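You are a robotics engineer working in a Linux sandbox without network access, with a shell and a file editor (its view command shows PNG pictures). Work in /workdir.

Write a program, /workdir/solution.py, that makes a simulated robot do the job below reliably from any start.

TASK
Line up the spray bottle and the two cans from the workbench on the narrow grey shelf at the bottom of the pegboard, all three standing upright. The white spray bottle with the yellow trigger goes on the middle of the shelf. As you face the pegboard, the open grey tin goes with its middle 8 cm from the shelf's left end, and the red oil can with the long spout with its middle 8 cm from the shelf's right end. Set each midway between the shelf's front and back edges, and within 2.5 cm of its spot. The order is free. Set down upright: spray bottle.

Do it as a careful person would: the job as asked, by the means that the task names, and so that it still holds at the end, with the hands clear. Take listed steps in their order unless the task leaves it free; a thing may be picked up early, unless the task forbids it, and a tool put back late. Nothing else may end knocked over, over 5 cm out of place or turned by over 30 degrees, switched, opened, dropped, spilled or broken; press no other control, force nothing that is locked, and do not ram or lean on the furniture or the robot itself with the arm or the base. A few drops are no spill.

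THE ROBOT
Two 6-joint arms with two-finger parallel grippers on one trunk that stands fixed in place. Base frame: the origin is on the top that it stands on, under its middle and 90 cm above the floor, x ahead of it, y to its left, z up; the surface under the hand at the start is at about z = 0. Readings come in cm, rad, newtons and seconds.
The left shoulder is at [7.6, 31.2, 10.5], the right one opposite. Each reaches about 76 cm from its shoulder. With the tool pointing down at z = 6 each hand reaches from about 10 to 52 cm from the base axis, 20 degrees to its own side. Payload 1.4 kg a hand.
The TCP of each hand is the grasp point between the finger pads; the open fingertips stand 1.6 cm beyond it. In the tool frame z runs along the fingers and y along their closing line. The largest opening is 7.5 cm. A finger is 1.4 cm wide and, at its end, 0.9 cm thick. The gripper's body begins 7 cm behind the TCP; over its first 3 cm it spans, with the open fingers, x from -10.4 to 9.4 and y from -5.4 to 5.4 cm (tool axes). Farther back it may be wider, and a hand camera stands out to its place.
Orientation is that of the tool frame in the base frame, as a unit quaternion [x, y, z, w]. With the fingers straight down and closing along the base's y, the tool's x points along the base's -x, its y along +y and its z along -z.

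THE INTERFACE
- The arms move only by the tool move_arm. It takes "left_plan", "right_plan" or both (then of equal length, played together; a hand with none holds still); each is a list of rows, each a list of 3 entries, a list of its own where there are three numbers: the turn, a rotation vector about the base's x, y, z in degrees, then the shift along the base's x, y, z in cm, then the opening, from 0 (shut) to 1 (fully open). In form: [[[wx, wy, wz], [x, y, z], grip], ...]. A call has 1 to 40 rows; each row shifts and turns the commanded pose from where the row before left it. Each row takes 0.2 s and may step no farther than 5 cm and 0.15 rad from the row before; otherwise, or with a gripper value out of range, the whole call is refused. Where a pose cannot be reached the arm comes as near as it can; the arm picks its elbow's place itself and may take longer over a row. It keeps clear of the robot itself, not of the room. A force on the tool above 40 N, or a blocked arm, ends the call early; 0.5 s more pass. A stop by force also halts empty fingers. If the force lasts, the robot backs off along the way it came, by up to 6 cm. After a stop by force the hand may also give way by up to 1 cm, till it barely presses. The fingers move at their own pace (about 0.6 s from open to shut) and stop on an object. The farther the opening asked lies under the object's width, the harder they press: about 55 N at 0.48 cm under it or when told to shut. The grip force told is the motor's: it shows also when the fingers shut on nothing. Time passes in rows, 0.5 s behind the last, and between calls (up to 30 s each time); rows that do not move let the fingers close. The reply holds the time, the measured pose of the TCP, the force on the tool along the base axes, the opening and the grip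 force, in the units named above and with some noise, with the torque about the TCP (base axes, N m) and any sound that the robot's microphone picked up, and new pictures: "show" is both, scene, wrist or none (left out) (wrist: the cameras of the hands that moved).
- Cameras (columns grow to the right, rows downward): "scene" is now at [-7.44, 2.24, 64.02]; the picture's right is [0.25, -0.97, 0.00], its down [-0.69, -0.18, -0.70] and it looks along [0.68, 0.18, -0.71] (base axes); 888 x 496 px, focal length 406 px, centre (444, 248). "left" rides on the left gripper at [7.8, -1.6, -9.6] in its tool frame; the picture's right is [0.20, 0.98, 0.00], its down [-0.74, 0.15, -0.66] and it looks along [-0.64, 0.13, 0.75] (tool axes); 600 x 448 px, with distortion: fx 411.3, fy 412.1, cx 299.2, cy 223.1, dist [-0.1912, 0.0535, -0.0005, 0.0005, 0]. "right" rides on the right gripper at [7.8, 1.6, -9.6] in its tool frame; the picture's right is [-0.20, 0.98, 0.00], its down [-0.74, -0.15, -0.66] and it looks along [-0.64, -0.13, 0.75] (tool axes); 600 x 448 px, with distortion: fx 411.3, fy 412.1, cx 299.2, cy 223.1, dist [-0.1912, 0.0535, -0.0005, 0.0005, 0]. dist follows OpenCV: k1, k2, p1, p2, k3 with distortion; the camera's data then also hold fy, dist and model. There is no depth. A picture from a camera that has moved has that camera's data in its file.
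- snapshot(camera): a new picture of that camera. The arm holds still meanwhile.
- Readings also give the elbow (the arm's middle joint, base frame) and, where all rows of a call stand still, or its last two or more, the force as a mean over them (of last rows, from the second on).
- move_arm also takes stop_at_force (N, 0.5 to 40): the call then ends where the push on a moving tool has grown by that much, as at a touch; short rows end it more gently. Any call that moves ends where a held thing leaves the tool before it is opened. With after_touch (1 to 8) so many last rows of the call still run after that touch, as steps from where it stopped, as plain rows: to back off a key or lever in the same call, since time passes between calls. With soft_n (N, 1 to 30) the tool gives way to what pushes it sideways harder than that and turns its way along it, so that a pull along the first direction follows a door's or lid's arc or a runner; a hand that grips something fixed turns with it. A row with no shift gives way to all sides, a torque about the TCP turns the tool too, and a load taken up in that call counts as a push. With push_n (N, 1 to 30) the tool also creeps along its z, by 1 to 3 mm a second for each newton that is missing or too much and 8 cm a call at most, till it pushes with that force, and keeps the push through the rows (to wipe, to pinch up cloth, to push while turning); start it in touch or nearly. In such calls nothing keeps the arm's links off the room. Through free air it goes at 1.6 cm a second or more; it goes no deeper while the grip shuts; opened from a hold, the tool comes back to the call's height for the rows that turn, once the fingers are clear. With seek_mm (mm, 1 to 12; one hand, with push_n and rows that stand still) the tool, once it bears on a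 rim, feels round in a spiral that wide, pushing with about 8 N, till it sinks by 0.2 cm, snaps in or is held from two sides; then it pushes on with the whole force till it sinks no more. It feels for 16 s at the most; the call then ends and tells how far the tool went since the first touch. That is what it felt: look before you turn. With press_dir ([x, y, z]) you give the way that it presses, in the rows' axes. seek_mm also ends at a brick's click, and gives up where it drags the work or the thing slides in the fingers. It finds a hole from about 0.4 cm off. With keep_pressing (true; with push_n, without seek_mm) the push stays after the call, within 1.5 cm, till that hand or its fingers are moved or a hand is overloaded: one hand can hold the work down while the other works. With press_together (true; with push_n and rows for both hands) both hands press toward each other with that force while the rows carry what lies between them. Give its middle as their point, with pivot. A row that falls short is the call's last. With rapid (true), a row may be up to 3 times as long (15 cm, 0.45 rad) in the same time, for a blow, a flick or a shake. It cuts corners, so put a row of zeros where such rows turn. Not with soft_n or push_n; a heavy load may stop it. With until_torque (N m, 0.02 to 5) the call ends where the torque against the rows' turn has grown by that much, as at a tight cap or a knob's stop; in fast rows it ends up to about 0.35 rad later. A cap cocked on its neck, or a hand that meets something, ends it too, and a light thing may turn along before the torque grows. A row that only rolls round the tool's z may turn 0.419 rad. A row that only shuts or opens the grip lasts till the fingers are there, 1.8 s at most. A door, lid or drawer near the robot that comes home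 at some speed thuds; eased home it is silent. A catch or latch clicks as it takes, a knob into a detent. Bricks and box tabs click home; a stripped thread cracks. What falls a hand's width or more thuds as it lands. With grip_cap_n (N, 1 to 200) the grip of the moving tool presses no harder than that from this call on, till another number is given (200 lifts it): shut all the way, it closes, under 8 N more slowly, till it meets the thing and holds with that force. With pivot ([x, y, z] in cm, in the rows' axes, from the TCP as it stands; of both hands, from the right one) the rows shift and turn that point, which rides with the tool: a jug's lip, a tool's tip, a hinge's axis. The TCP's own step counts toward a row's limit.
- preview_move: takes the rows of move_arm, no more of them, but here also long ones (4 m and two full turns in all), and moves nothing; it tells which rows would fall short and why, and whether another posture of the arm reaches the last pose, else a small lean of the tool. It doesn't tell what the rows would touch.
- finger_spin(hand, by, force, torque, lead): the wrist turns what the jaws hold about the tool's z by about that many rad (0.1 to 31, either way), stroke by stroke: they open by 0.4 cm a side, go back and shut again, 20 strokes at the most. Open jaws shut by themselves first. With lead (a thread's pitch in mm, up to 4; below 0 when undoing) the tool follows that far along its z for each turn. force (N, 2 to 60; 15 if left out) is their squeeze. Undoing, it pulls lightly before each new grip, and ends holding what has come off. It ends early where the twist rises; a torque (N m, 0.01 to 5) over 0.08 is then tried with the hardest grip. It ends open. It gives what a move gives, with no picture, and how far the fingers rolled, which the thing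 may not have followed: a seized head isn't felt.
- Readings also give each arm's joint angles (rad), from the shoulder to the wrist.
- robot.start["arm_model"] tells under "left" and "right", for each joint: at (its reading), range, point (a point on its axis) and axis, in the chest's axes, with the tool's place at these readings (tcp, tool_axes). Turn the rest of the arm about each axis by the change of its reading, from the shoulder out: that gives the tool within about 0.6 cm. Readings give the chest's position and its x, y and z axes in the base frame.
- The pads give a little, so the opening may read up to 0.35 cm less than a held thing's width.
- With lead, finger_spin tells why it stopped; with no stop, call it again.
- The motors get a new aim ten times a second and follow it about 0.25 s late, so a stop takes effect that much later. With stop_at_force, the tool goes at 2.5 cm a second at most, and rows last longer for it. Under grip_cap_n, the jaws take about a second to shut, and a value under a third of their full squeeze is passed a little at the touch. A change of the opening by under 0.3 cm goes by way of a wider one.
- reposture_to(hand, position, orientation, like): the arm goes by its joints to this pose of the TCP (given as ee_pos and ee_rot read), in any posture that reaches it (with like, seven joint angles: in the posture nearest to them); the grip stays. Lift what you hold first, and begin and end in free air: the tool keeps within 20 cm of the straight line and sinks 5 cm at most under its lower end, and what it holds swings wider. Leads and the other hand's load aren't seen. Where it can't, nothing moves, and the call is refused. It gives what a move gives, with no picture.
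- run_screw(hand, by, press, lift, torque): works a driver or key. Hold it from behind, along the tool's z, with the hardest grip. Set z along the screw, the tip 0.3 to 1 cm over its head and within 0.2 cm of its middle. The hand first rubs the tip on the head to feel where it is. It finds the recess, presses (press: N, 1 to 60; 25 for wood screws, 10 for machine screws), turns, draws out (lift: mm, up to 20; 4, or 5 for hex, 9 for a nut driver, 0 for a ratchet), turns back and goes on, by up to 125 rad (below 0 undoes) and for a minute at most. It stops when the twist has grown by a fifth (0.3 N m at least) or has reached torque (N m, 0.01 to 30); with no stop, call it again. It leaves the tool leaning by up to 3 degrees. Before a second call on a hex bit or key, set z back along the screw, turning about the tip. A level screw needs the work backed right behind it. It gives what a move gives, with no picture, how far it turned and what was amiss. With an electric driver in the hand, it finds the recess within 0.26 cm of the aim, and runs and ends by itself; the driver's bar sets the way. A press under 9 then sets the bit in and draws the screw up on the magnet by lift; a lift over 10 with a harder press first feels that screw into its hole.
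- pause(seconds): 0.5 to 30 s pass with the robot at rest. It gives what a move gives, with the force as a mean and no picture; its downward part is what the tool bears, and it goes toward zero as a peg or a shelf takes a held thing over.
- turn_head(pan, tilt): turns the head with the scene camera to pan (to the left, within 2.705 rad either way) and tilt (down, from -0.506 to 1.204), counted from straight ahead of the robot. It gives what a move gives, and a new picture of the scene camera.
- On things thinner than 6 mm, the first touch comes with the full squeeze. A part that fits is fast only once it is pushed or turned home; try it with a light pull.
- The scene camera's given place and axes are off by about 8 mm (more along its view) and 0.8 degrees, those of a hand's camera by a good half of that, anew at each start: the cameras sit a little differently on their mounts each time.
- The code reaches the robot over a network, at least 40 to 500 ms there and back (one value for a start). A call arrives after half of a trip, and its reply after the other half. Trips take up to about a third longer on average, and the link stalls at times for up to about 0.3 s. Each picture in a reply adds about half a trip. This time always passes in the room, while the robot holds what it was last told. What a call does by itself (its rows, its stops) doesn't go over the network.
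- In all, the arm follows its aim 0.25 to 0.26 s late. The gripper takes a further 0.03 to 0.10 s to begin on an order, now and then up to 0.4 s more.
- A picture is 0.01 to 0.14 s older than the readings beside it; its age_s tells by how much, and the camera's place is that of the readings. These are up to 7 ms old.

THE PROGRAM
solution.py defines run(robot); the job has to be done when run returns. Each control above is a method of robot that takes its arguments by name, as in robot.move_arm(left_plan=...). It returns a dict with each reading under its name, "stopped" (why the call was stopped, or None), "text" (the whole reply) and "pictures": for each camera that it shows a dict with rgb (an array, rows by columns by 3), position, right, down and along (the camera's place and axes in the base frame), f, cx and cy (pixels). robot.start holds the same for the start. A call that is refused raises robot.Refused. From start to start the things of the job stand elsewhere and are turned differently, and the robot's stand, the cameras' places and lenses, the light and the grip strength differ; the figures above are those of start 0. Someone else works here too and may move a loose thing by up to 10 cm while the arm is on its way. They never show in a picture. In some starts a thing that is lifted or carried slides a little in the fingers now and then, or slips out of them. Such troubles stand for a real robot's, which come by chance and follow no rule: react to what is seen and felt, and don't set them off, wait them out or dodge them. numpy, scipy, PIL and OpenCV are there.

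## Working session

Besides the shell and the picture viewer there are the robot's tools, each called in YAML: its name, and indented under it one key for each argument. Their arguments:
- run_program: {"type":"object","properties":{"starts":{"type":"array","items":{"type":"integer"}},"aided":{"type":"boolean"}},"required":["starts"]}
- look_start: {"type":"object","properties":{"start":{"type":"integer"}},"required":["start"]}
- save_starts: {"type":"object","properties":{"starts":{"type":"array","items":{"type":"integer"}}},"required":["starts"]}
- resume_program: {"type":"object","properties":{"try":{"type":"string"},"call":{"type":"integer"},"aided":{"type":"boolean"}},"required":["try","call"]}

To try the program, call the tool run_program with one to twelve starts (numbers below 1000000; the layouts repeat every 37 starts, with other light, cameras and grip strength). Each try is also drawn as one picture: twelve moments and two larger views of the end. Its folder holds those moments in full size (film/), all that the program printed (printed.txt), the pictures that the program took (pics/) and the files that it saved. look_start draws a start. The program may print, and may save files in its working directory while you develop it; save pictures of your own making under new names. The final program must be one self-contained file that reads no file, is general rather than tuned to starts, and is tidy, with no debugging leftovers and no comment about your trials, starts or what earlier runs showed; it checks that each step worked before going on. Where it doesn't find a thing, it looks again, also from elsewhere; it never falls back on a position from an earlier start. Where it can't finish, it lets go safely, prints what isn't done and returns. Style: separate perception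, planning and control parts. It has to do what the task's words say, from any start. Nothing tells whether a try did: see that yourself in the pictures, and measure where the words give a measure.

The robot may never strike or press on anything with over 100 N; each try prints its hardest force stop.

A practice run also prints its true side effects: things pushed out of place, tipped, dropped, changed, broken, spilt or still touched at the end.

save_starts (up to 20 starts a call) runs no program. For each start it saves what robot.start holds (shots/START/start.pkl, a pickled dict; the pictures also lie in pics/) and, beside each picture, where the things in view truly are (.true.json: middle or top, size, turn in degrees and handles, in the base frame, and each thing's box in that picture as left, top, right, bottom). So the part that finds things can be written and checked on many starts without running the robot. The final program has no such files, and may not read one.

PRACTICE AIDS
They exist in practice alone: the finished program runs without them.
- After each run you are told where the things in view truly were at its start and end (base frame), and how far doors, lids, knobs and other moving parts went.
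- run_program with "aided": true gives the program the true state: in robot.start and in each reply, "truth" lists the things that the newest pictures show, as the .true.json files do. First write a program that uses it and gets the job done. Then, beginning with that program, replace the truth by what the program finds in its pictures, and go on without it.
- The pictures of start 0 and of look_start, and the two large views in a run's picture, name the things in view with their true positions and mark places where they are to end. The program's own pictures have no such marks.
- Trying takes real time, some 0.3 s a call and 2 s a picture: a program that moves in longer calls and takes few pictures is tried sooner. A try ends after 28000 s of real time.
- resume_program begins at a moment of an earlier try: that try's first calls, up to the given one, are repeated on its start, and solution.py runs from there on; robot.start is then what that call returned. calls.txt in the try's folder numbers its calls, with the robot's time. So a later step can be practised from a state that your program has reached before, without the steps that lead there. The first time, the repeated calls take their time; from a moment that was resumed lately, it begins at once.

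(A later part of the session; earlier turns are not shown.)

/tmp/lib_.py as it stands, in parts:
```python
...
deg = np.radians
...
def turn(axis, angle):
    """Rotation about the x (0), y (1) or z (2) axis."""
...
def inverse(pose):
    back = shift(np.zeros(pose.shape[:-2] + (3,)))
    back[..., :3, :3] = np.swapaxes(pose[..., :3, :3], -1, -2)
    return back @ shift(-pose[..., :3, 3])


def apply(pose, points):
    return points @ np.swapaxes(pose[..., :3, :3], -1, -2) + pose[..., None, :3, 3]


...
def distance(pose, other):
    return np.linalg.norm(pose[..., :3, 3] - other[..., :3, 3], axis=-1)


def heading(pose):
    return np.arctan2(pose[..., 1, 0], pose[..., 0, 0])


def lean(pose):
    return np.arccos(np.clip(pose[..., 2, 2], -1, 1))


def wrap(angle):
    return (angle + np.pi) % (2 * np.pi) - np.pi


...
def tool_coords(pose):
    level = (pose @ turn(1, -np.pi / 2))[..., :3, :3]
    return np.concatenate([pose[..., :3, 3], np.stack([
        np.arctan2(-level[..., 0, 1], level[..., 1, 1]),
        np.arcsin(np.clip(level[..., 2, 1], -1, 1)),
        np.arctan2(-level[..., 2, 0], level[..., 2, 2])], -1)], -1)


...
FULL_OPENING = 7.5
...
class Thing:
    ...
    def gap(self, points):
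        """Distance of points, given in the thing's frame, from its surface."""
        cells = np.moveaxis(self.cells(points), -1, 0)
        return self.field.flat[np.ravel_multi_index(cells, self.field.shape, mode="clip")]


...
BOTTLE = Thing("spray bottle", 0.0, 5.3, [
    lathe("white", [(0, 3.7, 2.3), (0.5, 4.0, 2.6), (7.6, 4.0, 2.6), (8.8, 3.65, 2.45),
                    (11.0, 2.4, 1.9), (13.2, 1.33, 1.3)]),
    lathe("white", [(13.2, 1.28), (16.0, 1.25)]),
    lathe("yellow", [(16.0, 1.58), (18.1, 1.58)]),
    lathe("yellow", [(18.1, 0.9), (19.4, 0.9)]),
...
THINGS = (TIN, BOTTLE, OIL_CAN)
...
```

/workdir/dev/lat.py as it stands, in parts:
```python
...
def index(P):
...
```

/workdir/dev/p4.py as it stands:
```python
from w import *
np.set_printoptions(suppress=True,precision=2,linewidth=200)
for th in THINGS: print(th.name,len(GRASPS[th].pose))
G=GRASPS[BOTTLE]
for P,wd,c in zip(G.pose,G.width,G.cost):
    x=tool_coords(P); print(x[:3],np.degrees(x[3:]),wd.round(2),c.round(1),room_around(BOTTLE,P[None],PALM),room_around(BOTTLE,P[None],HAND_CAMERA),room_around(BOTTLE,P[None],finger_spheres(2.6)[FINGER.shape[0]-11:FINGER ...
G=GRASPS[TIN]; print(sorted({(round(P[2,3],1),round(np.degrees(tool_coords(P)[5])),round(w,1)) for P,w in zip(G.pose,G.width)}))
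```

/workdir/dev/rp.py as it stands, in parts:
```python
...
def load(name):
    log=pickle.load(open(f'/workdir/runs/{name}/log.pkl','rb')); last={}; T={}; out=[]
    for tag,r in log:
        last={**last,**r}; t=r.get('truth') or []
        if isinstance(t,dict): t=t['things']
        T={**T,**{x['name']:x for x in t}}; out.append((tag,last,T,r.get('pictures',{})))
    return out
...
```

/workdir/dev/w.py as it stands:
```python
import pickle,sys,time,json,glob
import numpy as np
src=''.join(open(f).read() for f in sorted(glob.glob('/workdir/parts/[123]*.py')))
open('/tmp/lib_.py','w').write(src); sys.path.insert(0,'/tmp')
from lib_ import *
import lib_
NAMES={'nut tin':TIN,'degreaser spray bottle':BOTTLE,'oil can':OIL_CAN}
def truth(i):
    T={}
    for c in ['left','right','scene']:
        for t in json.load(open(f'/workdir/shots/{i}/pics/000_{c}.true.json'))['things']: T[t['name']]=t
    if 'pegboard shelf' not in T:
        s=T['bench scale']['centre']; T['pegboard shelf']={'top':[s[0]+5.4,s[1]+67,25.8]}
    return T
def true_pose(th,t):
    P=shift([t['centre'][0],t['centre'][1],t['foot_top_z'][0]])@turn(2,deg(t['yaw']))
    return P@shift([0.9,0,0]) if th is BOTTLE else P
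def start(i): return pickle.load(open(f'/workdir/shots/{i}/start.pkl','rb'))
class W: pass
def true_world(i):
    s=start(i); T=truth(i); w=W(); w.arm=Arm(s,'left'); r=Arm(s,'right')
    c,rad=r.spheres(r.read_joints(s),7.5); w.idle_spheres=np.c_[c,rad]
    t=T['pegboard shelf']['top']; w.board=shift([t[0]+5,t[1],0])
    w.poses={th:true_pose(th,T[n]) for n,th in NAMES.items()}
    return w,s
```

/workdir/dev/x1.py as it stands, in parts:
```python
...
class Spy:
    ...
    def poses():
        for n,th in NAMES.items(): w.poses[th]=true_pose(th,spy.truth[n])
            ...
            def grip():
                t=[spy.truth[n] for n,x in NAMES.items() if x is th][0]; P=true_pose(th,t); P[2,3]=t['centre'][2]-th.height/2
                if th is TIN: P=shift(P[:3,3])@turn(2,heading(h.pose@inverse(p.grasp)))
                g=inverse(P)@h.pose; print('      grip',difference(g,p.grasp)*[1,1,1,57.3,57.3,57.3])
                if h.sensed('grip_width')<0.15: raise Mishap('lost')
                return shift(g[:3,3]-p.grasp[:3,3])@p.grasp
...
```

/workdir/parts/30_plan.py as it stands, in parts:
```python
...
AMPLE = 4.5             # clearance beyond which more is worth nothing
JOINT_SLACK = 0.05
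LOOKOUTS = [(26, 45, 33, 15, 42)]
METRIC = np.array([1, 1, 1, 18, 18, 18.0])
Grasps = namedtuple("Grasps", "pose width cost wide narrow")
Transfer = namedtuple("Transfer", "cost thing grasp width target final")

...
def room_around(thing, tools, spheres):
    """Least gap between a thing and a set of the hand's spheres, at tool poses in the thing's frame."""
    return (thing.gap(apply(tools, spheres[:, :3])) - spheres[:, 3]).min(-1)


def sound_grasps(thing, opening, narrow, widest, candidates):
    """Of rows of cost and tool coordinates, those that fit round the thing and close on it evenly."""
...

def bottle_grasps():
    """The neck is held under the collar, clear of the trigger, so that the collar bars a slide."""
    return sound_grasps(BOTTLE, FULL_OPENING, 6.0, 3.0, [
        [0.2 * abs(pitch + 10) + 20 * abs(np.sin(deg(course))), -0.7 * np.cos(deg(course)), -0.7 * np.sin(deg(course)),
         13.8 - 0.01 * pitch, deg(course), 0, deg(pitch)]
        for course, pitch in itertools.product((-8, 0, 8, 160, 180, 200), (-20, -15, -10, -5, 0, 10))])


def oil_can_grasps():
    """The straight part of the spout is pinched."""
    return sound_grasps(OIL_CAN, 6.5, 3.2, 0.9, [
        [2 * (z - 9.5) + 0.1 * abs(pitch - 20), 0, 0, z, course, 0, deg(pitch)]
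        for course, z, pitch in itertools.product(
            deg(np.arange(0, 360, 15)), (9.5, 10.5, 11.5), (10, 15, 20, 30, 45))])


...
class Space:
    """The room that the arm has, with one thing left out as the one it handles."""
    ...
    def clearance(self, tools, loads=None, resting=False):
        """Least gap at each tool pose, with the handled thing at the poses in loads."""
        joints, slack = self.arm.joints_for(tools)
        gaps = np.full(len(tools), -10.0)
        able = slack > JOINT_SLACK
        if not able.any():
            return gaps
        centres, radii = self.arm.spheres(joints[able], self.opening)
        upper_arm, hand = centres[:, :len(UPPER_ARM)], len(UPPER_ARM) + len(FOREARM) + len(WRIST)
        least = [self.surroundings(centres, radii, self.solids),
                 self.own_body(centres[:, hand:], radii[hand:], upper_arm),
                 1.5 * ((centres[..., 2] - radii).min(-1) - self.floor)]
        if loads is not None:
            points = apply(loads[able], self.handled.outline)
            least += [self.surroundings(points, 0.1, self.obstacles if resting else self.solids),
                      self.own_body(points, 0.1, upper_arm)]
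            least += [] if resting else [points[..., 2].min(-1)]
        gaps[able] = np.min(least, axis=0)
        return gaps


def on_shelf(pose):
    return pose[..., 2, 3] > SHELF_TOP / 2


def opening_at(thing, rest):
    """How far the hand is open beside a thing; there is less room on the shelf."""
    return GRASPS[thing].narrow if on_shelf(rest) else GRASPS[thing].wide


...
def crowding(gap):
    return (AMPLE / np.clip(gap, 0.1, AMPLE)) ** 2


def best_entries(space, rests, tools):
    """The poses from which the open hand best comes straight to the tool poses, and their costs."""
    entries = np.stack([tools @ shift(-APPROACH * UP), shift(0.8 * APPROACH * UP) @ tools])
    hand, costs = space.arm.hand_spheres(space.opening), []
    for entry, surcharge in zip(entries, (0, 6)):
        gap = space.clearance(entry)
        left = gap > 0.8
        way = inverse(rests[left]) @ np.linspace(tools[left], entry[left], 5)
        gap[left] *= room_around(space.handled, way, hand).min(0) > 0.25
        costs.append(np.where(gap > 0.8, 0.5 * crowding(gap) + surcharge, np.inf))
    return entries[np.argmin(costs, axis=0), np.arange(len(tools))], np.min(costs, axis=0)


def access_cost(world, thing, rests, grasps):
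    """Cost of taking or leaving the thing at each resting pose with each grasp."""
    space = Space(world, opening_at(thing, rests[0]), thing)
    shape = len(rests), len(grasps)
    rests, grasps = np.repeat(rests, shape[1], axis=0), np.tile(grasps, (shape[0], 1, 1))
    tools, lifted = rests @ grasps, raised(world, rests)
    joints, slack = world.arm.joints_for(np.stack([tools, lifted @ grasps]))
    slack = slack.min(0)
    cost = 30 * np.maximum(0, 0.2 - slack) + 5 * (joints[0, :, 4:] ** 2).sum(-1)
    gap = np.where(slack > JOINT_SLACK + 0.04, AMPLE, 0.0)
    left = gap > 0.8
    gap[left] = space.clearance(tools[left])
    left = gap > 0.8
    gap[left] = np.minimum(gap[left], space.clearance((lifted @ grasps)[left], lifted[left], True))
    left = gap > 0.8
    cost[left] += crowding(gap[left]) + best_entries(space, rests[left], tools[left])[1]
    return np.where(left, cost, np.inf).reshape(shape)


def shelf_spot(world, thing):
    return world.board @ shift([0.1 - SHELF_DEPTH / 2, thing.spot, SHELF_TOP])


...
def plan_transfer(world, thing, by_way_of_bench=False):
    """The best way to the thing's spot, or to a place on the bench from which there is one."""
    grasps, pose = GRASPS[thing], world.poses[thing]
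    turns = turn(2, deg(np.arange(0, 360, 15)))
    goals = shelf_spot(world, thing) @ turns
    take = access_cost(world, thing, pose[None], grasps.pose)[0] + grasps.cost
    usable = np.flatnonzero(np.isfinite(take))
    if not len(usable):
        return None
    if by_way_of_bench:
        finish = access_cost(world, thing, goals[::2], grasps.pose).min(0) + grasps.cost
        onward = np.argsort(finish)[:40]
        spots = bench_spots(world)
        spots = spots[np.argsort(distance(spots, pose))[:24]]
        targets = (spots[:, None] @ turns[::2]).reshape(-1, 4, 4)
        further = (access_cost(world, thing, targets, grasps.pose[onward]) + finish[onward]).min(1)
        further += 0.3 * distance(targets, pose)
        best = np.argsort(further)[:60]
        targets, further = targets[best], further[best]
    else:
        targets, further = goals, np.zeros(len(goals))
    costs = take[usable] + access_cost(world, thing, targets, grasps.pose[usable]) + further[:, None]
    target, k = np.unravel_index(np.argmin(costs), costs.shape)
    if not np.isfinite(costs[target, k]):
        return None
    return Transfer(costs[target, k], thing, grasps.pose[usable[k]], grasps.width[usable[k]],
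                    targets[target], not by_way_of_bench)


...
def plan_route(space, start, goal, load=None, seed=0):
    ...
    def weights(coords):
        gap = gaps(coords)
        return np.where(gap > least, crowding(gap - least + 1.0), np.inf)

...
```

View /workdir/v/a.png

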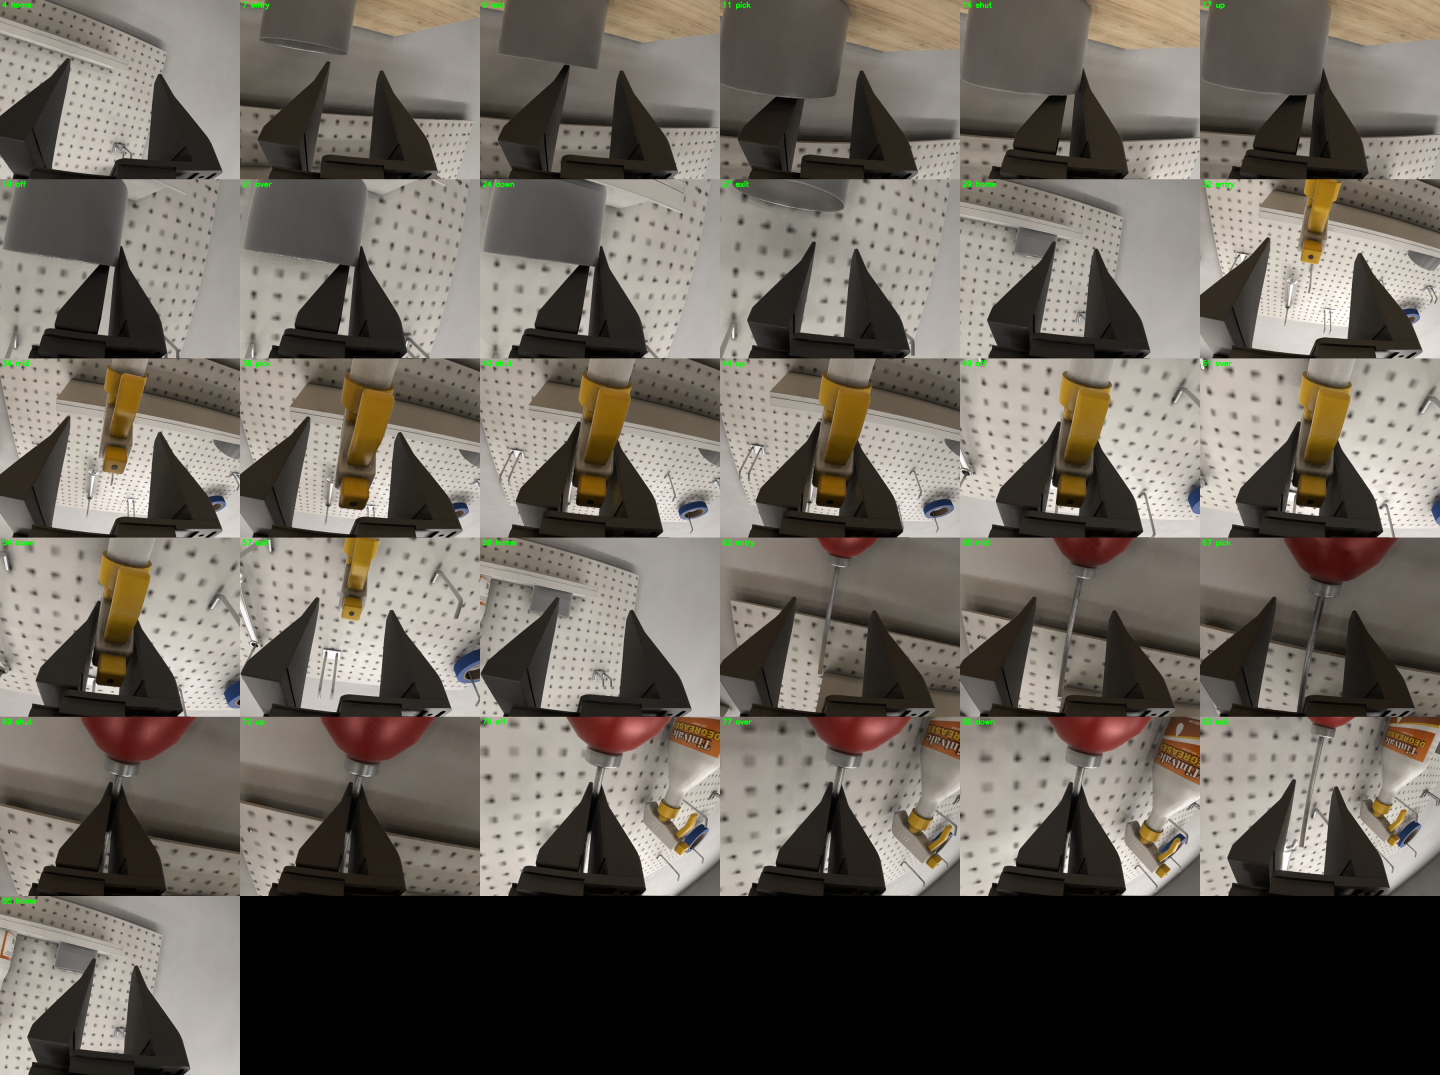

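```bash
cd /workdir/dev && export OMP_NUM_THREADS=1 && python p4.py; python - <<'E'
from w import *
for i in range(37):
    w,s=true_world(i)
    o=[]
    for th in THINGS:
        P=w.poses[th]; d=P[:2,3]-w.arm.foot[:2]; b=apply(inverse(w.board),P[:3,3])[0]
        o.append('%s r%4.1f a%4.0f yaw%5.0f bx%5.1f by%5.1f'%(th.name[:3],np.hypot(*d),np.degrees(np.arctan2(d[1],d[0])),np.degrees(heading(P)),b[0],b[1]))
    print('%2d'%i,w.board[:2,3].round(0),' | '.join(o))
E
```

```text
grey tin 930
spray bottle 31
oil can 212
[-0.69  0.1  14.  ] [ -8.   0. -20.] 2.54 4.8 [3.25] [2.53] [0.3]
[-0.69  0.1  13.95] [ -8.   0. -15.] 2.58 3.8 [2.86] [3.21] [0.29]
[-0.69  0.1  13.9 ] [ -8.   0. -10.] 2.58 3.3 [1.92] [4.11] [-0.1]
[-0.69  0.1  13.85] [-8.  0. -5.] 2.67 6.8 [1.5] [4.82] [-0.41]
[-0.69  0.1  13.8 ] [-8.  0. -0.] 2.67 12.6 [0.7] [5.55] [-0.5]
[-0.7  0.  14. ] [ -0.   0. -20.] 2.53 2.0 [3.31] [2.38] [1.]
[-0.7   0.   13.95] [ -0.   0. -15.] 2.58 1.0 [2.84] [3.15] [0.89]
[-0.7  0.  13.9] [ -0.   0. -10.] 2.59 0.3 [1.94] [3.93] [0.59]
[-0.7   0.   13.85] [-0.  0. -5.] 2.68 3.9 [1.52] [4.71] [0.55]
[-0.7  0.  13.8] [-0.  0. -0.] 2.68 9.6 [0.73] [5.5] [0.29]
[-0.69 -0.1  14.  ] [  8.   0. -20.] 2.55 4.8 [3.25] [2.2] [0.98]
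[-0.69 -0.1  13.95] [  8.   0. -15.] 2.57 3.8 [2.86] [3.] [0.98]
[-0.69 -0.1  13.9 ] [  8.   0. -10.] 2.59 3.3 [1.92] [3.8] [0.98]
[-0.69 -0.1  13.85] [ 8.  0. -5.] 2.68 6.8 [1.5] [4.6] [0.8]
[-0.69 -0.1  13.8 ] [ 8.  0. -0.] 2.68 12.6 [0.7] [5.4] [0.64]
[ 0.66 -0.24 14.  ] [160.   0. -20.] 2.55 8.8 [3.8] [2.73] [0.75]
[ 0.66 -0.24 13.95] [160.   0. -15.] 2.58 7.8 [4.08] [3.86] [0.3]
[ 0.66 -0.24 13.9 ] [160.   0. -10.] 2.58 6.8 [3.58] [4.45] [0.3]
[ 0.66 -0.24 13.85] [160.   0.  -5.] 2.69 7.8 [3.17] [5.32] [0.05]
[ 0.66 -0.24 13.8 ] [160.   0.  -0.] 2.69 8.8 [2.77] [5.88] [-0.35]
[ 0.7 -0.  14. ] [180.   0. -20.] 2.53 2.0 [3.73] [2.28] [0.84]
[ 0.7  -0.   13.95] [180.   0. -15.] 2.58 1.0 [4.12] [3.07] [0.54]
[ 0.7 -0.  13.9] [180.   0. -10.] 2.59 0.0 [3.91] [4.25] [0.54]
[ 0.7  -0.   13.85] [180.   0.  -5.] 2.68 1.0 [3.5] [5.05] [0.29]
[ 0.7 -0.  13.8] [180.   0.  -0.] 2.68 2.0 [3.1] [5.84] [0.11]
[ 0.7 -0.  13.7] [180.   0.  10.] 2.86 4.1 [1.99] [7.04] [0.05]
[ 0.66  0.24 14.  ] [-160.    0.  -20.] 2.55 8.8 [3.9] [2.22] [1.4]
[ 0.66  0.24 13.95] [-160.    0.  -15.] 2.57 7.8 [4.08] [3.46] [1.4]
[ 0.66  0.24 13.9 ] [-160.    0.  -10.] 2.59 6.8 [3.58] [4.25] [1.36]
[ 0.66  0.24 13.85] [-160.    0.   -5.] 2.69 7.8 [3.17] [5.11] [1.1]
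[ 0.66  0.24 13.8 ] [-160.    0.   -0.] 2.69 8.8 [2.77] [5.58] [0.8]
[(np.float64(4.3), 33, np.float64(1.0)), (np.float64(4.3), 33, np.float64(1.1)), (np.float64(4.3), 36, np.float64(0.9)), (np.float64(4.3), 36, np.float64(1.0)), (np.float64(4.3), 39, np.float64(0.7)), (np.float64(4.3), 39, np.float64(0.8)), (np.float64(4.3), 42, np.float64(0.6)), (np.float64(4.3), 42, np.float64(0.7)), (np.float64(4.3), 45, np.float64(0.5)), (np.float64(4.3), 45, np.float64(0.6)), (np.float64(4.3), 60, np.float64(0.3)), (np.float64(4.8), 30, np.float64(0.9)), (np.float64(4.8), 30, np.float64(1.0)), (np.float64(4.8), 33, np.float64(0.8)), (np.float64(4.8), 33, np.float64(0.9)), (np.float64(4.8), 36, np.float64(0.6)), (np.float64(4.8), 36, np.float64(0.7)), (np.float64(4.8), 39, np.float64(0.5)), (np.float64(4.8), 39, np.float64(0.6)), (np.float64(4.8), 42, np.float64(0.5)), (np.float64(4.8), 42, np.float64(0.6)), (np.float64(4.8), 45, np.float64(0.4)), (np.float64(4.8), 45, np.float64(0.5)), (np.float64(4.8), 60, np.float64(0.2)), (np.float64(4.8), 60, np.float64(0.3)), (np.float64(5.3), 27, np.float64(0.7)), (np.float64(5.3), 27, np.float64(0.8)), (np.float64(5.3), 30, np.float64(0.6)), (np.float64(5.3), 30, np.float64(0.7)), (np.float64(5.3), 33, np.float64(0.5)), (np.float64(5.3), 33, np.float64(0.6)), (np.float64(5.3), 36, np.float64(0.4)), (np.float64(5.3), 36, np.float64(0.5)), (np.float64(5.3), 39, np.float64(0.4)), (np.float64(5.3), 39, np.float64(0.5)), (np.float64(5.3), 42, np.float64(0.3)), (np.float64(5.3), 42, np.float64(0.4)), (np.float64(5.3), 45, np.float64(0.3)), (np.float64(5.3), 60, np.float64(0.2))]
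 0 [53. 27.] gre r41.1 a   7 yaw   96 bx -5.9 by  8.2 | spr r29.5 a -14 yaw    5 bx-18.0 by -3.9 | oil r43.2 a -50 yaw   -1 bx-18.9 by-30.0
 1 [53. 32.] gre r38.0 a  -1 yaw   88 bx -8.7 by -2.8 | spr r29.7 a -26 yaw    0 bx-19.9 by-14.9 | oil r48.9 a -28 yaw  174 bx -3.4 by-24.7
 2 [58. 27.] gre r35.2 a   2 yaw  -81 bx-16.5 by  4.4 | spr r27.1 a -22 yaw    0 bx-26.6 by -7.2 | oil r45.8 a -24 yaw -105 bx -9.7 by-15.3
 3 [53. 22.] gre r42.8 a  -9 yaw  178 bx -4.4 by  1.4 | spr r22.5 a -39 yaw    0 bx-29.2 by -6.1 | oil r49.3 a -52 yaw  -92 bx-16.4 by-30.9
 4 [58. 27.] gre r32.1 a  -2 yaw  172 bx-19.6 by  2.1 | spr r37.0 a -19 yaw    0 bx-16.6 by -8.8 | oil r46.2 a -29 yaw  -74 bx-11.5 by-19.7
 5 [58. 22.] gre r30.0 a  -2 yaw   85 bx-21.7 by  6.8 | spr r48.6 a -21 yaw    0 bx -6.3 by -9.5 | oil r54.0 a -32 yaw   17 bx -6.1 by-21.0
 6 [53. 32.] gre r33.4 a  12 yaw -178 bx-14.1 by  5.2 | spr r20.4 a -36 yaw    0 bx-30.2 by-14.0 | oil r44.1 a -52 yaw  -86 bx-19.8 by-36.9
 7 [58. 37.] gre r29.2 a  30 yaw   98 bx-26.5 by  7.8 | spr r27.1 a -19 yaw    1 bx-26.1 by-16.0 | oil r38.5 a -17 yaw   99 bx-15.0 by-18.5
 8 [53. 22.] gre r29.6 a  -3 yaw    3 bx-17.2 by  6.6 | spr r34.3 a -25 yaw    0 bx-15.6 by -6.5 | oil r41.7 a -62 yaw  171 bx-27.1 by-28.8
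 9 [53. 22.] gre r22.8 a   0 yaw  172 bx-23.9 by  8.0 | spr r33.6 a -22 yaw    0 bx-15.6 by -4.8 | oil r51.9 a -33 yaw -102 bx -3.4 by-20.6
10 [53. 27.] gre r30.4 a   1 yaw   92 bx-16.3 by  3.8 | spr r35.5 a -27 yaw    0 bx-15.0 by-13.0 | oil r41.4 a -59 yaw -177 bx-25.1 by-32.3
11 [58. 37.] gre r39.8 a   8 yaw -173 bx-12.3 by -1.2 | spr r34.0 a -19 yaw    0 bx-19.5 by-17.9 | oil r48.7 a -26 yaw  -87 bx -7.9 by-28.2
12 [58. 37.] gre r39.7 a  16 yaw   86 bx-13.6 by  4.2 | spr r39.7 a  -0 yaw    0 bx-12.0 by -7.1 | oil r35.5 a -25 yaw -107 bx-19.6 by-22.1
13 [53. 42.] gre r24.2 a  47 yaw   84 bx-30.2 by  5.7 | spr r35.8 a  -2 yaw    0 bx-10.9 by-13.2 | oil r21.2 a -34 yaw -170 bx-29.2 by-23.9
14 [53. 42.] gre r28.4 a  42 yaw  171 bx-25.5 by  6.9 | spr r30.5 a  15 yaw    0 bx-17.2 by -4.3 | oil r25.0 a -29 yaw  -86 bx-24.8 by-24.0
15 [58. 37.] gre r44.1 a  12 yaw   -8 bx -8.5 by  1.8 | spr r26.9 a  10 yaw   -1 bx-25.2 by -2.2 | oil r26.6 a -30 yaw    4 bx-28.7 by-20.3
16 [58. 27.] gre r37.7 a  -3 yaw   94 bx-14.1 by  1.0 | spr r25.5 a -39 yaw    0 bx-31.8 by-12.9 | oil r50.9 a -47 yaw  102 bx-16.7 by-33.9
17 [53. 27.] gre r26.1 a   1 yaw    7 bx-20.6 by  3.4 | spr r34.7 a -26 yaw    0 bx-15.5 by-12.1 | oil r49.5 a -52 yaw  -92 bx-16.0 by-35.8
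18 [58. 27.] gre r29.9 a   6 yaw   -4 bx-21.9 by  5.9 | spr r41.5 a -15 yaw    0 bx-11.7 by -8.0 | oil r48.6 a -33 yaw  -14 bx-10.8 by-23.3
19 [58. 22.] gre r41.1 a  -4 yaw   98 bx-10.7 by  4.9 | spr r28.3 a -21 yaw    0 bx-25.2 by -1.9 | oil r48.9 a -34 yaw  167 bx-11.3 by-19.5
20 [58. 27.] gre r44.8 a  -5 yaw  -85 bx -7.1 by -0.9 | spr r38.2 a -25 yaw    0 bx-17.0 by-12.9 | oil r50.1 a -38 yaw -179 bx-12.3 by-28.0
21 [58. 37.] gre r27.2 a  13 yaw   90 bx-25.2 by -1.0 | spr r40.7 a   0 yaw    0 bx-11.0 by -6.7 | oil r37.2 a -18 yaw   88 bx-16.3 by-18.6
22 [53. 27.] gre r20.1 a  -2 yaw    7 bx-26.6 by  2.4 | spr r41.2 a -22 yaw    0 bx -8.6 by-12.7 | oil r46.7 a -49 yaw  101 bx-16.2 by-32.3
23 [58. 37.] gre r30.9 a   4 yaw    8 bx-20.9 by -5.0 | spr r40.2 a -15 yaw    0 bx-12.8 by-17.1 | oil r30.0 a -30 yaw  105 bx-25.6 by-21.9
24 [58. 27.] gre r33.1 a   7 yaw   -6 bx-18.8 by  6.8 | spr r35.8 a -21 yaw    0 bx-18.4 by-10.0 | oil r47.9 a -23 yaw    9 bx -7.7 by-16.0
25 [58. 27.] gre r33.8 a   0 yaw   97 bx-17.9 by  3.0 | spr r30.6 a -23 yaw    0 bx-23.6 by -9.2 | oil r46.3 a -27 yaw   -5 bx-10.4 by-17.9
26 [53. 42.] gre r35.1 a  24 yaw  174 bx-14.6 by  2.2 | spr r36.7 a  -7 yaw    0 bx-10.3 by-16.3 | oil r21.1 a -39 yaw  -75 bx-30.3 by-25.2
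27 [53. 32.] gre r31.4 a  11 yaw   -2 bx-15.9 by  3.8 | spr r33.4 a -22 yaw    0 bx-15.6 by-14.3 | oil r49.4 a -36 yaw -107 bx -6.9 by-31.3
28 [53. 22.] gre r20.2 a  -6 yaw  172 bx-26.6 by  5.7 | spr r20.9 a -46 yaw    0 bx-32.1 by -7.0 | oil r41.6 a -63 yaw   15 bx-27.9 by-29.1
29 [58. 27.] gre r35.4 a   4 yaw    1 bx-16.4 by  5.5 | spr r48.3 a -26 yaw    0 bx -8.3 by-18.3 | oil r47.1 a -54 yaw  -83 bx-23.8 by-35.0
30 [53. 32.] gre r29.2 a  13 yaw  -98 bx-18.3 by  4.6 | spr r26.1 a -26 yaw    0 bx-23.3 by-13.5 | oil r48.2 a -41 yaw  165 bx-10.1 by-33.3
31 [58. 37.] gre r33.1 a  29 yaw  -84 bx-22.8 by  9.1 | spr r32.4 a -17 yaw    0 bx-20.7 by-16.3 | oil r48.5 a -32 yaw  -75 bx-10.5 by-32.6
32 [58. 27.] gre r27.9 a -12 yaw    8 bx-24.4 by -2.8 | spr r47.8 a -26 yaw    0 bx -8.6 by-17.8 | oil r50.5 a -46 yaw  -84 bx-16.5 by-33.2
33 [53. 22.] gre r20.3 a -25 yaw  -90 bx-28.4 by -0.7 | spr r43.0 a -24 yaw    0 bx -7.3 by -9.2 | oil r51.6 a -46 yaw -107 bx-10.6 by-28.9
34 [58. 37.] gre r50.0 a  19 yaw  -92 bx -4.5 by  9.5 | spr r20.8 a  16 yaw    0 bx-31.7 by -1.2 | oil r27.7 a -29 yaw  -16 bx-27.5 by-20.4
35 [58. 27.] gre r43.7 a  -5 yaw -174 bx -8.1 by -0.5 | spr r44.8 a -19 yaw    0 bx -9.4 by-11.7 | oil r53.6 a -38 yaw  -96 bx -9.2 by-29.7
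36 [53. 32.] gre r24.9 a  25 yaw -177 bx-24.2 by  8.7 | spr r30.4 a -28 yaw    0 bx-19.9 by-16.4 | oil r43.3 a -25 yaw   95 bx -7.4 by-20.2
```

```bash
cd /workdir && df -h . | tail -1; du -sh runs/006_start1 runs/006_start1/*; head -8 runs/006_start1/calls.txt | cut -c1-300; ls runs/006_start1/pics | head -14; python - <<'E'
import pickle
L=pickle.load(open('/workdir/runs/006_start1/log.pkl','rb'))
r=L[7][1]; print(L[7][0],[k for k in r]); print({k:v for k,v in r['pictures']['left'].items() if k!='rgb'}); print(r['truth'] if not isinstance(r['truth'],dict) else r['truth'].keys()); print(r['text'][:900])
E
```

```text
/dev/vda        252G  2.2G   80G   3% /
64M	runs/006_start1
1 1.3 s turn_head
2 6.0 s move_arm
3 7.1 s move_arm
4 8.9 s move_arm
5 10.9 s move_arm
6 15.8 s move_arm
7 16.8 s move_arm
8 19.1 s move_arm
000_left.json
000_left.png
000_right.json
000_right.png
000_scene.json
000_scene.png
001_scene.json
001_scene.png
003_left.json
003_left.png
005_left.json
005_left.png
005_scene.json
005_scene.png
entry ['stopped', 'text', 't', 'left_ee_pos', 'left_ee_rot', 'left_contact_force', 'left_mean force', 'left_ft_torque', 'left_grip_width', 'left_grasp_force', 'left_joint angles', 'left_elbow', 'right_ee_pos', 'right_ee_rot', 'right_contact_force', 'right_mean force', 'right_ft_torque', 'right_grip_width', 'right_grasp_force', 'right_joint angles', 'right_elbow', "left joints allow a turn about the tool's z of", 'chest position', 'chest axes', 'head pan, tilt', 'truth', 'pictures']
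{'position': array([27.28, 29.23,  7.99]), 'right': array([-0.3113,  0.9428, -0.1192]), 'down': array([-0.2117,  0.0535,  0.9759]), 'along': array([0.9265, 0.329 , 0.1829]), 'f': 411.3, 'cx': 299.2, 'cy': 223.1, 'fy': 412.1, 'dist': array([-0.1912,  0.0535, -0.0005,  0.0005,  0.    ]), 'model': 'radial', 'age_s': 0.043}
[{'name': 'degreaser spray bottle', 'centre': [31.9, 17.1, 11.2], 'size': [9.9, 5.2, 22.5], 'yaw': 0.0, 'tilt': 0, 'foot_top_z': [0.0, 22.5]}, {'name': 'pegboard shelf', 'top': [47.7, 32.0, 25.8], 'size': [47.2, 9.0], 'yaw': -90.0}, {'name': 'nut tin', 'centre': [44.0, 29.2, 3.0], 'size': [8.6, 8.6, 6.0], 'yaw': 88.0, 'tilt': 0, 'foot_top_z': [0.0, 6.0]}, {'name': 'oil can', 'centre': [49.3, 7.3, 9.4], 'size': [7.9, 7.8, 18.9], 'yaw': 174.0, 'tilt': 0, 'foot_top_z': [0.0, 18.9]}, {'name': 'bench scale', 'centre': [42.3, -35.0, 0.9], 'size': [17.0, 22.0, 1.8], 'yaw': -90.0, 'tilt': 0, 'foot_top_z': [0.0, 1.8]}, {'name': 'clogged sanding disc', 'centre': [25.0, -19.5, 0.1], 'size': [15.0, 15.0, 0.1], 'yaw': -60.0, 'tilt': 180, 'foot_top_z': [0.0, 0.1]}, {'name': 'degreaser spray bottle trigger', 'centre': [28.8, 17.1, 18.0], 'handles': [[28.1, 17.1, 17.5]], 'moves': 'turns', 'axis': [0.0, -1.0, 0.0], 'pivot': [29.2, 17.1, 20.3], 'now': -0.0, 'shut_open': [0.0, 20.0]}, {'name': 'bench scale tare button', 'centre': [33.7, -40.5, 1.9], 'handles': [[33.7, -40.5, 2.1]], 'moves': 'slides', 'axis': [0.0, 0.0, -1.0], 'now': -0.0, 'shut_open': [0.0, 0.2]}]
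t: 16.8
left_ee_pos: [38.9, 33.35, 9.92]
left_ee_rot: [-0.079, 0.864, 0.079, 0.492]
left_contact_force: [-1.1, 1.0, -0.2]
left_mean force: [-1.11, 0.43, 0.77]
left_ft_torque: [0.01, 0.03, -0.02]
left_grip_width: 4.19
left_grasp_force: 0.0
left_joint angles: [-0.003, -0.422, 0.0, 2.585, -0.049, 1.784, 0.059]
left_elbow: [-2.78, 30.1, 34.58]
right_ee_pos: [38.87, -21.93, 13.12]
right_ee_rot: [-0.003, 1.0, 0.003, 0.002]
right_contact_force: [-0.4, 0.4, 0.0]
right_mean force: [0.01, -0.23, 0.04]
right_ft_torque: [0.0, 0.03, -0.01]
right_grip_width: 7.5
right_grasp_force: 0.0
right_joint angles: [0.211, 0.426, 0.0, 1.279, 1.431, 1.566, 0.204]
right_elbow: [18.47, -27.06, 34.43]
left joints allow a turn about the tool's z of: [2.094, -2.094]
chest position: [0.0, -0.0, 10.48]
chest axes: [[1.0, 0.0, 0.0], [0.0, 1.0, 0.0], [0.0, 0.0, 1.0]]
head pan, tilt: [0.351, 0.7]
```

```bash
cd /workdir && python - <<'E'
import re
p='parts/30_plan.py'; s=open(p).read()
a=s.index('def bottle_grasps'); b=s.index('def oil_can_grasps')
s=s[:a]+'''def bottle_grasps():
    """The neck is held under the collar, which bars a slide, or else the head; the trigger stays free."""
    neck = [[0.2 * abs(pitch + 10) + 20 * abs(np.sin(course)), -0.7 * np.cos(course), -0.7 * np.sin(course),
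             13.8 - 0.01 * pitch, course, 0, deg(pitch)]
            for course, pitch in itertools.product(deg([-8, 0, 8, 160, 180, 200]), (-20, -15, -10, -5, 0, 10))]
    head = [[HEAD_SURCHARGE + cost + 0.1 * abs(pitch - 15), x, 0, z, course, 0, deg(pitch)]
            for (cost, x, z), course, pitch in itertools.product(
                ((16, -3.2, 20.8), (6, -2.0, 20.9), (0, -0.8, 21.0), (6, 0.4, 21.0)), (0, np.pi),
                (-10, 0, 10, 20, 30, 45, 60))]
    return sound_grasps(BOTTLE, FULL_OPENING, 6.0, 3.0, neck + head)


'''+s[b:]
s=s.replace('JOINT_SLACK = 0.05\n','JOINT_SLACK = 0.09\nHEAD_SURCHARGE = 30\n')
s=s.replace('Transfer = namedtuple("Transfer", "cost thing grasp width target final")','Transfer = namedtuple("Transfer", "cost thing grasp width target")')
s=s.replace('''        able = slack > JOINT_SLACK
''','''        able = slack > -0.02
''')
s=s.replace('''                 1.5 * ((centres[..., 2] - radii).min(-1) - self.floor)]''','''                 1.5 * ((centres[..., 2] - radii).min(-1) - self.floor), 0.5 + 30 * slack[able]]''')
s=s.replace('slack > JOINT_SLACK + 0.04','slack > JOINT_SLACK')
s=s.replace('''        gap[left] *= room_around(space.handled, way, hand).min(0) > 0.25
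        costs.append(np.where(gap > 0.8, 0.5 * crowding(gap) + surcharge, np.inf))
''','''        cost = np.where(left, 0.5 * crowding(gap) + surcharge, np.inf)
        cost[left] += 300 * np.maximum(0, 0.3 - room_around(space.handled, way, hand).min(0))
        costs.append(cost)
''')
s=s.replace('''    space = Space(world, opening_at(thing, rests[0]), thing)
    shape = len(rests), len(grasps)
''','''    space = Space(world, opening_at(thing, rests[0]), thing)
    shape = len(rests), len(grasps)
    clear_of_board = np.repeat(apply(space.to_board @ rests, thing.outline)[..., 0].max(-1) < 0.3, shape[1])
''')
s=s.replace("np.where(slack > JOINT_SLACK, AMPLE, 0.0)","np.where(clear_of_board & (slack > JOINT_SLACK), AMPLE, 0.0)")
s=s.replace('''    if not np.isfinite(costs[target, k]):
        return None
    return Transfer(costs[target, k], thing, grasps.pose[usable[k]], grasps.width[usable[k]],
                    targets[target], not by_way_of_bench)
''','''    if costs[target, k] > HIGHEST_COST * (1 + by_way_of_bench):
        return None
    return Transfer(costs[target, k], thing, grasps.pose[usable[k]], grasps.width[usable[k]], targets[target])


def choose_transfer(world, things):
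    for by_way_of_bench in (False, True):
        transfers = [transfer for thing in things if (transfer := plan_transfer(world, thing, by_way_of_bench))]
        if transfers:
            return min(transfers, key=lambda transfer: transfer.cost)
    return None


def plan_rest(world, thing, grip, spots, wanted):
    """How best to set down a thing at one of the spots, with the tool near a wanted pose.

    The grip is the tool's pose in the thing's frame.  Where the wrist cannot
    hold the thing level, it comes down with a slight tilt.
    """
    courses, tilts = np.meshgrid(deg(np.arange(0, 360, 5)), deg(np.arange(-12, 13, 3)))
    stances = turn(2, courses.ravel()) @ turn(1, tilts.ravel()) @ turn(2, -tool_coords(grip)[3])
    stances[:, 2, 3] = -apply(stances, thing.parts[0].rings[0])[..., 2].min(-1)
    rests = (spots[:, None] @ stances).reshape(-1, 4, 4)
    tools = tool_coords(rests @ grip)
    costs = (access_cost(world, thing, rests, grip[None])[:, 0] + 100 * lean(rests)
             + 40 * np.abs(wrap(tools[:, 3] - tool_coords(wanted)[3])) + distance(rests @ grip, wanted))
    return rests[np.argmin(costs)] if np.isfinite(costs.min()) else None


def in_place(world, thing):
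    if thing not in world.poses:
        return False
    pose = world.poses[thing]
    return distance(pose, shelf_spot(world, thing)) < 1.7 and lean(pose) < deg(5)
''')
s=s.replace('HEAD_SURCHARGE = 30\n','HEAD_SURCHARGE, HIGHEST_COST = 30, 130\n')
s=s.replace("return np.where(gap > least, crowding(gap - least + 1.0), np.inf)","return np.where(gap > least, crowding(np.maximum(gap, 1.0)) * (1 + 2 * np.maximum(0, 1 - gap)), np.inf)")
s+='''

def legs(route, longest):
    """A route cut into even pieces; each lacks its first point."""
    way = np.r_[0, np.cumsum(np.linalg.norm(np.diff(route, axis=0) * METRIC, axis=1))]
    cuts = np.linspace(0, way[-1], int(way[-1] / longest) + 2)
    return [np.vstack([route[(way > begin) & (way < end)], [np.interp(end, way, column) for column in route.T]])
            for begin, end in zip(cuts, cuts[1:])]
'''
open(p,'w').write(s)
s=open('dev/p1.py').read()
s=s.replace("p.final","on_shelf(p.target)")
open('dev/p1.py','w').write(s)
E
cd dev; export OMP_NUM_THREADS=1; (python p1.py $(seq 0 18) > /tmp/a1.txt 2>&1 &  python p1.py $(seq 19 36) > /tmp/a2.txt 2>&1; wait); cat /tmp/a1.txt /tmp/a2.txt | grep -v '^ oil\|^ gre  ' | cut -c1-110 | awk '/^start/{printf "%s ",$2; next}{print}'; grep -c "NO ROUTE" /tmp/a?.txt;  cat /tmp/a1.txt /tmp/a2.txt | awk '/^ oil/{printf "%s ",$2}END{print ""}';  cat /tmp/a1.txt /tmp/a2.txt | awk '/^ gre/{printf "%s ",$2}END{print ""}'
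```

```text
0  spr   44 [21  5  0] -0.0 | n6 l38 4.3/2.8/2.9 | n6 l31 2.5/2.5/2.9 | n7 l37 2.2/2.2/4.3
1  spr   27 [14  8  0] 8.0 | n8 l48 4.2/2.0/2.0 | n6 l33 2.5/2.5/2.9 | n2 l28 2.9/2.9/4.2
   STUCK ['oil can']
2  spr   45 [21  0  0] -0.0 | n8 l44 4.3/2.9/2.9 | n6 l32 2.5/2.5/2.9 | n7 l40 2.2/2.2/4.3
3  spr STG 64 [21  0 45] -30.0 | n2 l34 4.3/2.4/3.5 | n6 l23 2.5/2.5/2.5 | n7 l51 3.1/2.7/4.3
 spr   10 [ 14 -30  -5] -0.0 | n2 l52 4.3/2.6/2.7 | n7 l38 2.5/2.5/2.9 | n2 l35 3.4/3.2/4.3
4  spr   15 [14  8 -5] -7.0 | n6 l44 4.2/2.9/3.0 | n6 l33 2.5/2.5/2.8 | n2 l35 3.0/3.0/4.2
5  spr   12 [14  0 -5] -0.0 | n2 l48 4.3/2.6/4.0 | n9 l43 0.9/0.9/2.9 | n2 l38 3.4/3.3/4.3
6  spr STG 67 [21  0 45] -30.0 | n2 l32 4.3/2.6/3.5 | n6 l23 2.5/2.5/2.5 | n7 l52 3.1/2.7/4.3
 spr   11 [ 14 -30  -5] -0.0 | n8 l56 4.3/2.4/2.4 | n6 l45 2.5/2.5/2.9 | n2 l29 3.4/3.4/4.3
7  spr   45 [21  1  0] -0.0 | n6 l39 4.2/2.6/2.9 | n7 l36 2.5/2.5/2.9 | n2 l31 2.2/1.8/4.2
8  spr   18 [14  0  0] -0.0 | n6 l46 4.2/2.8/2.8 | n6 l32 2.5/2.5/2.9 | n2 l35 3.3/3.0/4.2
9  spr   21 [14  0  0] -0.0 | n7 l43 4.3/1.7/1.7 | n7 l33 2.5/2.5/2.9 | n2 l35 3.3/3.0/4.3
10  spr   14 [14  0 -5] -0.0 | n7 l48 4.3/1.9/1.9 | n7 l35 2.3/2.3/2.9 | n2 l32 3.4/3.2/4.3
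11  spr   21 [14  8  0] 8.0 | n6 l44 4.3/3.1/3.1 | n6 l36 2.5/2.5/2.9 | n2 l29 2.9/2.9/4.3
12  spr   14 [14  0 -5] -0.0 | n7 l41 4.2/1.1/1.1 | n9 l39 0.9/0.9/2.9 | n2 l30 3.4/3.4/4.2
13  spr   22 [14  8 -5] 8.0 | n7 l41 4.3/1.1/1.1 | n8 l41 0.9/0.9/2.9 | n2 l24 3.0/3.0/4.3
14  spr   45 [21  0 10] 15.0 | n5 l23 4.3/2.3/2.3 | n6 l33 2.5/2.5/2.8 | n6 l28 2.4/2.4/4.3
15  spr   48 [21 -1  0] -0.0 | n2 l22 4.2/3.3/3.3 | n6 l32 2.5/2.5/2.9 | n2 l31 2.2/1.8/4.2
16  spr   59 [21  0  0] -0.0 | n2 l38 4.2/2.9/3.2 | n6 l36 2.5/2.5/2.9 | n7 l40 2.2/2.2/4.2
17  spr   17 [14  0  0] -0.0 | n7 l45 4.3/3.3/3.3 | n6 l32 2.5/2.5/2.9 | n2 l31 3.3/3.0/4.3
18  spr    8 [14  0 -5] -0.0 | n6 l45 4.3/3.4/4.0 | n8 l40 0.9/0.9/2.9 | n2 l35 3.4/3.4/4.3
19  spr   44 [21  0  0] -15.0 | n7 l43 4.3/2.9/2.9 | n6 l32 2.5/2.5/2.8 | n7 l44 2.2/2.2/4.3
20  spr   11 [14  0 -5] -0.0 | n7 l46 4.3/2.8/3.6 | n7 l33 2.5/2.5/2.9 | n2 l35 3.4/3.4/4.3
21  spr   14 [14  8 -5] 8.0 | n7 l37 4.3/1.9/1.9 | n9 l41 0.9/0.9/2.9 | n2 l30 3.0/3.0/4.3
22  spr   10 [14  0 -5] -0.0 | n7 l46 4.3/3.2/3.9 | n9 l43 0.9/0.9/2.9 | n2 l32 3.4/3.2/4.3
23  spr   11 [14  0 -5] -0.0 | n6 l44 4.3/2.6/2.6 | n9 l43 0.9/0.9/2.9 | n2 l30 3.4/3.4/4.3
24  spr   16 [14  0  0] -0.0 | n6 l44 4.3/2.8/2.8 | n6 l33 2.5/2.5/2.9 | n2 l34 3.3/3.2/4.3
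25  spr   25 [14  8  0] -7.0 | n6 l46 4.3/2.6/2.6 | n6 l33 2.5/2.5/2.8 | n2 l34 2.9/2.9/4.3
26  spr   18 [14  0 -5] 15.0 | n7 l41 4.3/1.1/1.1 | n8 l45 0.9/0.9/2.8 | n2 l25 3.4/3.4/4.3
27  spr   22 [14  8  0] 8.0 | n6 l42 4.3/2.3/3.2 | n6 l37 2.5/2.5/2.9 | n2 l28 2.9/2.9/4.3
28  spr STG 78 [21  0 45] -30.0 | n7 l38 4.3/2.0/2.0 | n6 l24 2.5/2.5/2.5 | n7 l51 3.1/2.7/4.3
 spr   10 [ 14 -30  -5] -0.0 | n2 l52 4.3/2.6/2.7 | n7 l38 2.5/2.5/2.9 | n2 l35 3.4/3.2/4.3
29  spr   10 [14  0 -5] -0.0 | n7 l55 4.3/3.5/4.0 | n8 l45 0.9/0.9/2.9 | n2 l35 3.4/3.4/4.3
30  spr   48 [21  0 10] -0.0 | n7 l38 4.3/2.1/2.9 | n7 l33 2.5/2.5/2.9 | n7 l33 2.2/2.2/4.3
31  spr   26 [14  8  0] 8.0 | n7 l41 4.3/1.6/1.6 | n6 l34 2.5/2.5/2.9 | n2 l29 2.9/2.9/4.3
32  spr   10 [14  0 -5] -0.0 | n2 l50 4.3/2.3/3.9 | n9 l45 0.9/0.9/2.9 | n2 l35 3.4/3.4/4.3
33  spr   11 [14  0 -5] -0.0 | n6 l50 4.2/2.9/4.0 | n8 l43 0.9/0.9/2.9 | n2 l35 3.4/3.2/4.2
34  spr STG 57 [21  0 45] -0.0 | n2 l16 4.3/2.4/3.1 | n6 l20 2.5/0.9/0.9 | n2 l18 3.1/3.0/4.3
 spr   12 [14  0 -5] -0.0 | n6 l30 4.3/2.1/2.1 | n7 l34 0.9/0.9/2.9 | n2 l30 3.4/3.4/4.3
 gre STG 106 [  5 -47  30] 45.0 | n7 l46 4.3/0.4/0.5 | n9 l36 0.9/0.8/2.5 | n8 l37 0.5/0.5/4.3
35  spr    9 [14  0 -5] -0.0 | n7 l50 4.3/3.5/4.0 | n8 l43 0.9/0.9/2.9 | n2 l35 3.4/3.4/4.3
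36  spr   25 [14  0  0] -0.0 | n7 l51 4.3/1.6/1.6 | n6 l34 2.5/2.5/2.9 | n2 l28 3.3/3.3/4.3
/tmp/a1.txt:0
/tmp/a2.txt:0
22 26 31 26 26 28 15 27 30 19 20 17 36 23 23 31 27 26 35 27 14 22 19 25 26 31 20 37 26 27 25 27 28 24 26 18 
31 16 15 62 15 15 15 30 15 19 15 32 30 33 29 31 15 17 15 15 23 32 21 31 15 15 29 15 22 15 15 46 16 21 STG 31 19 19 
```

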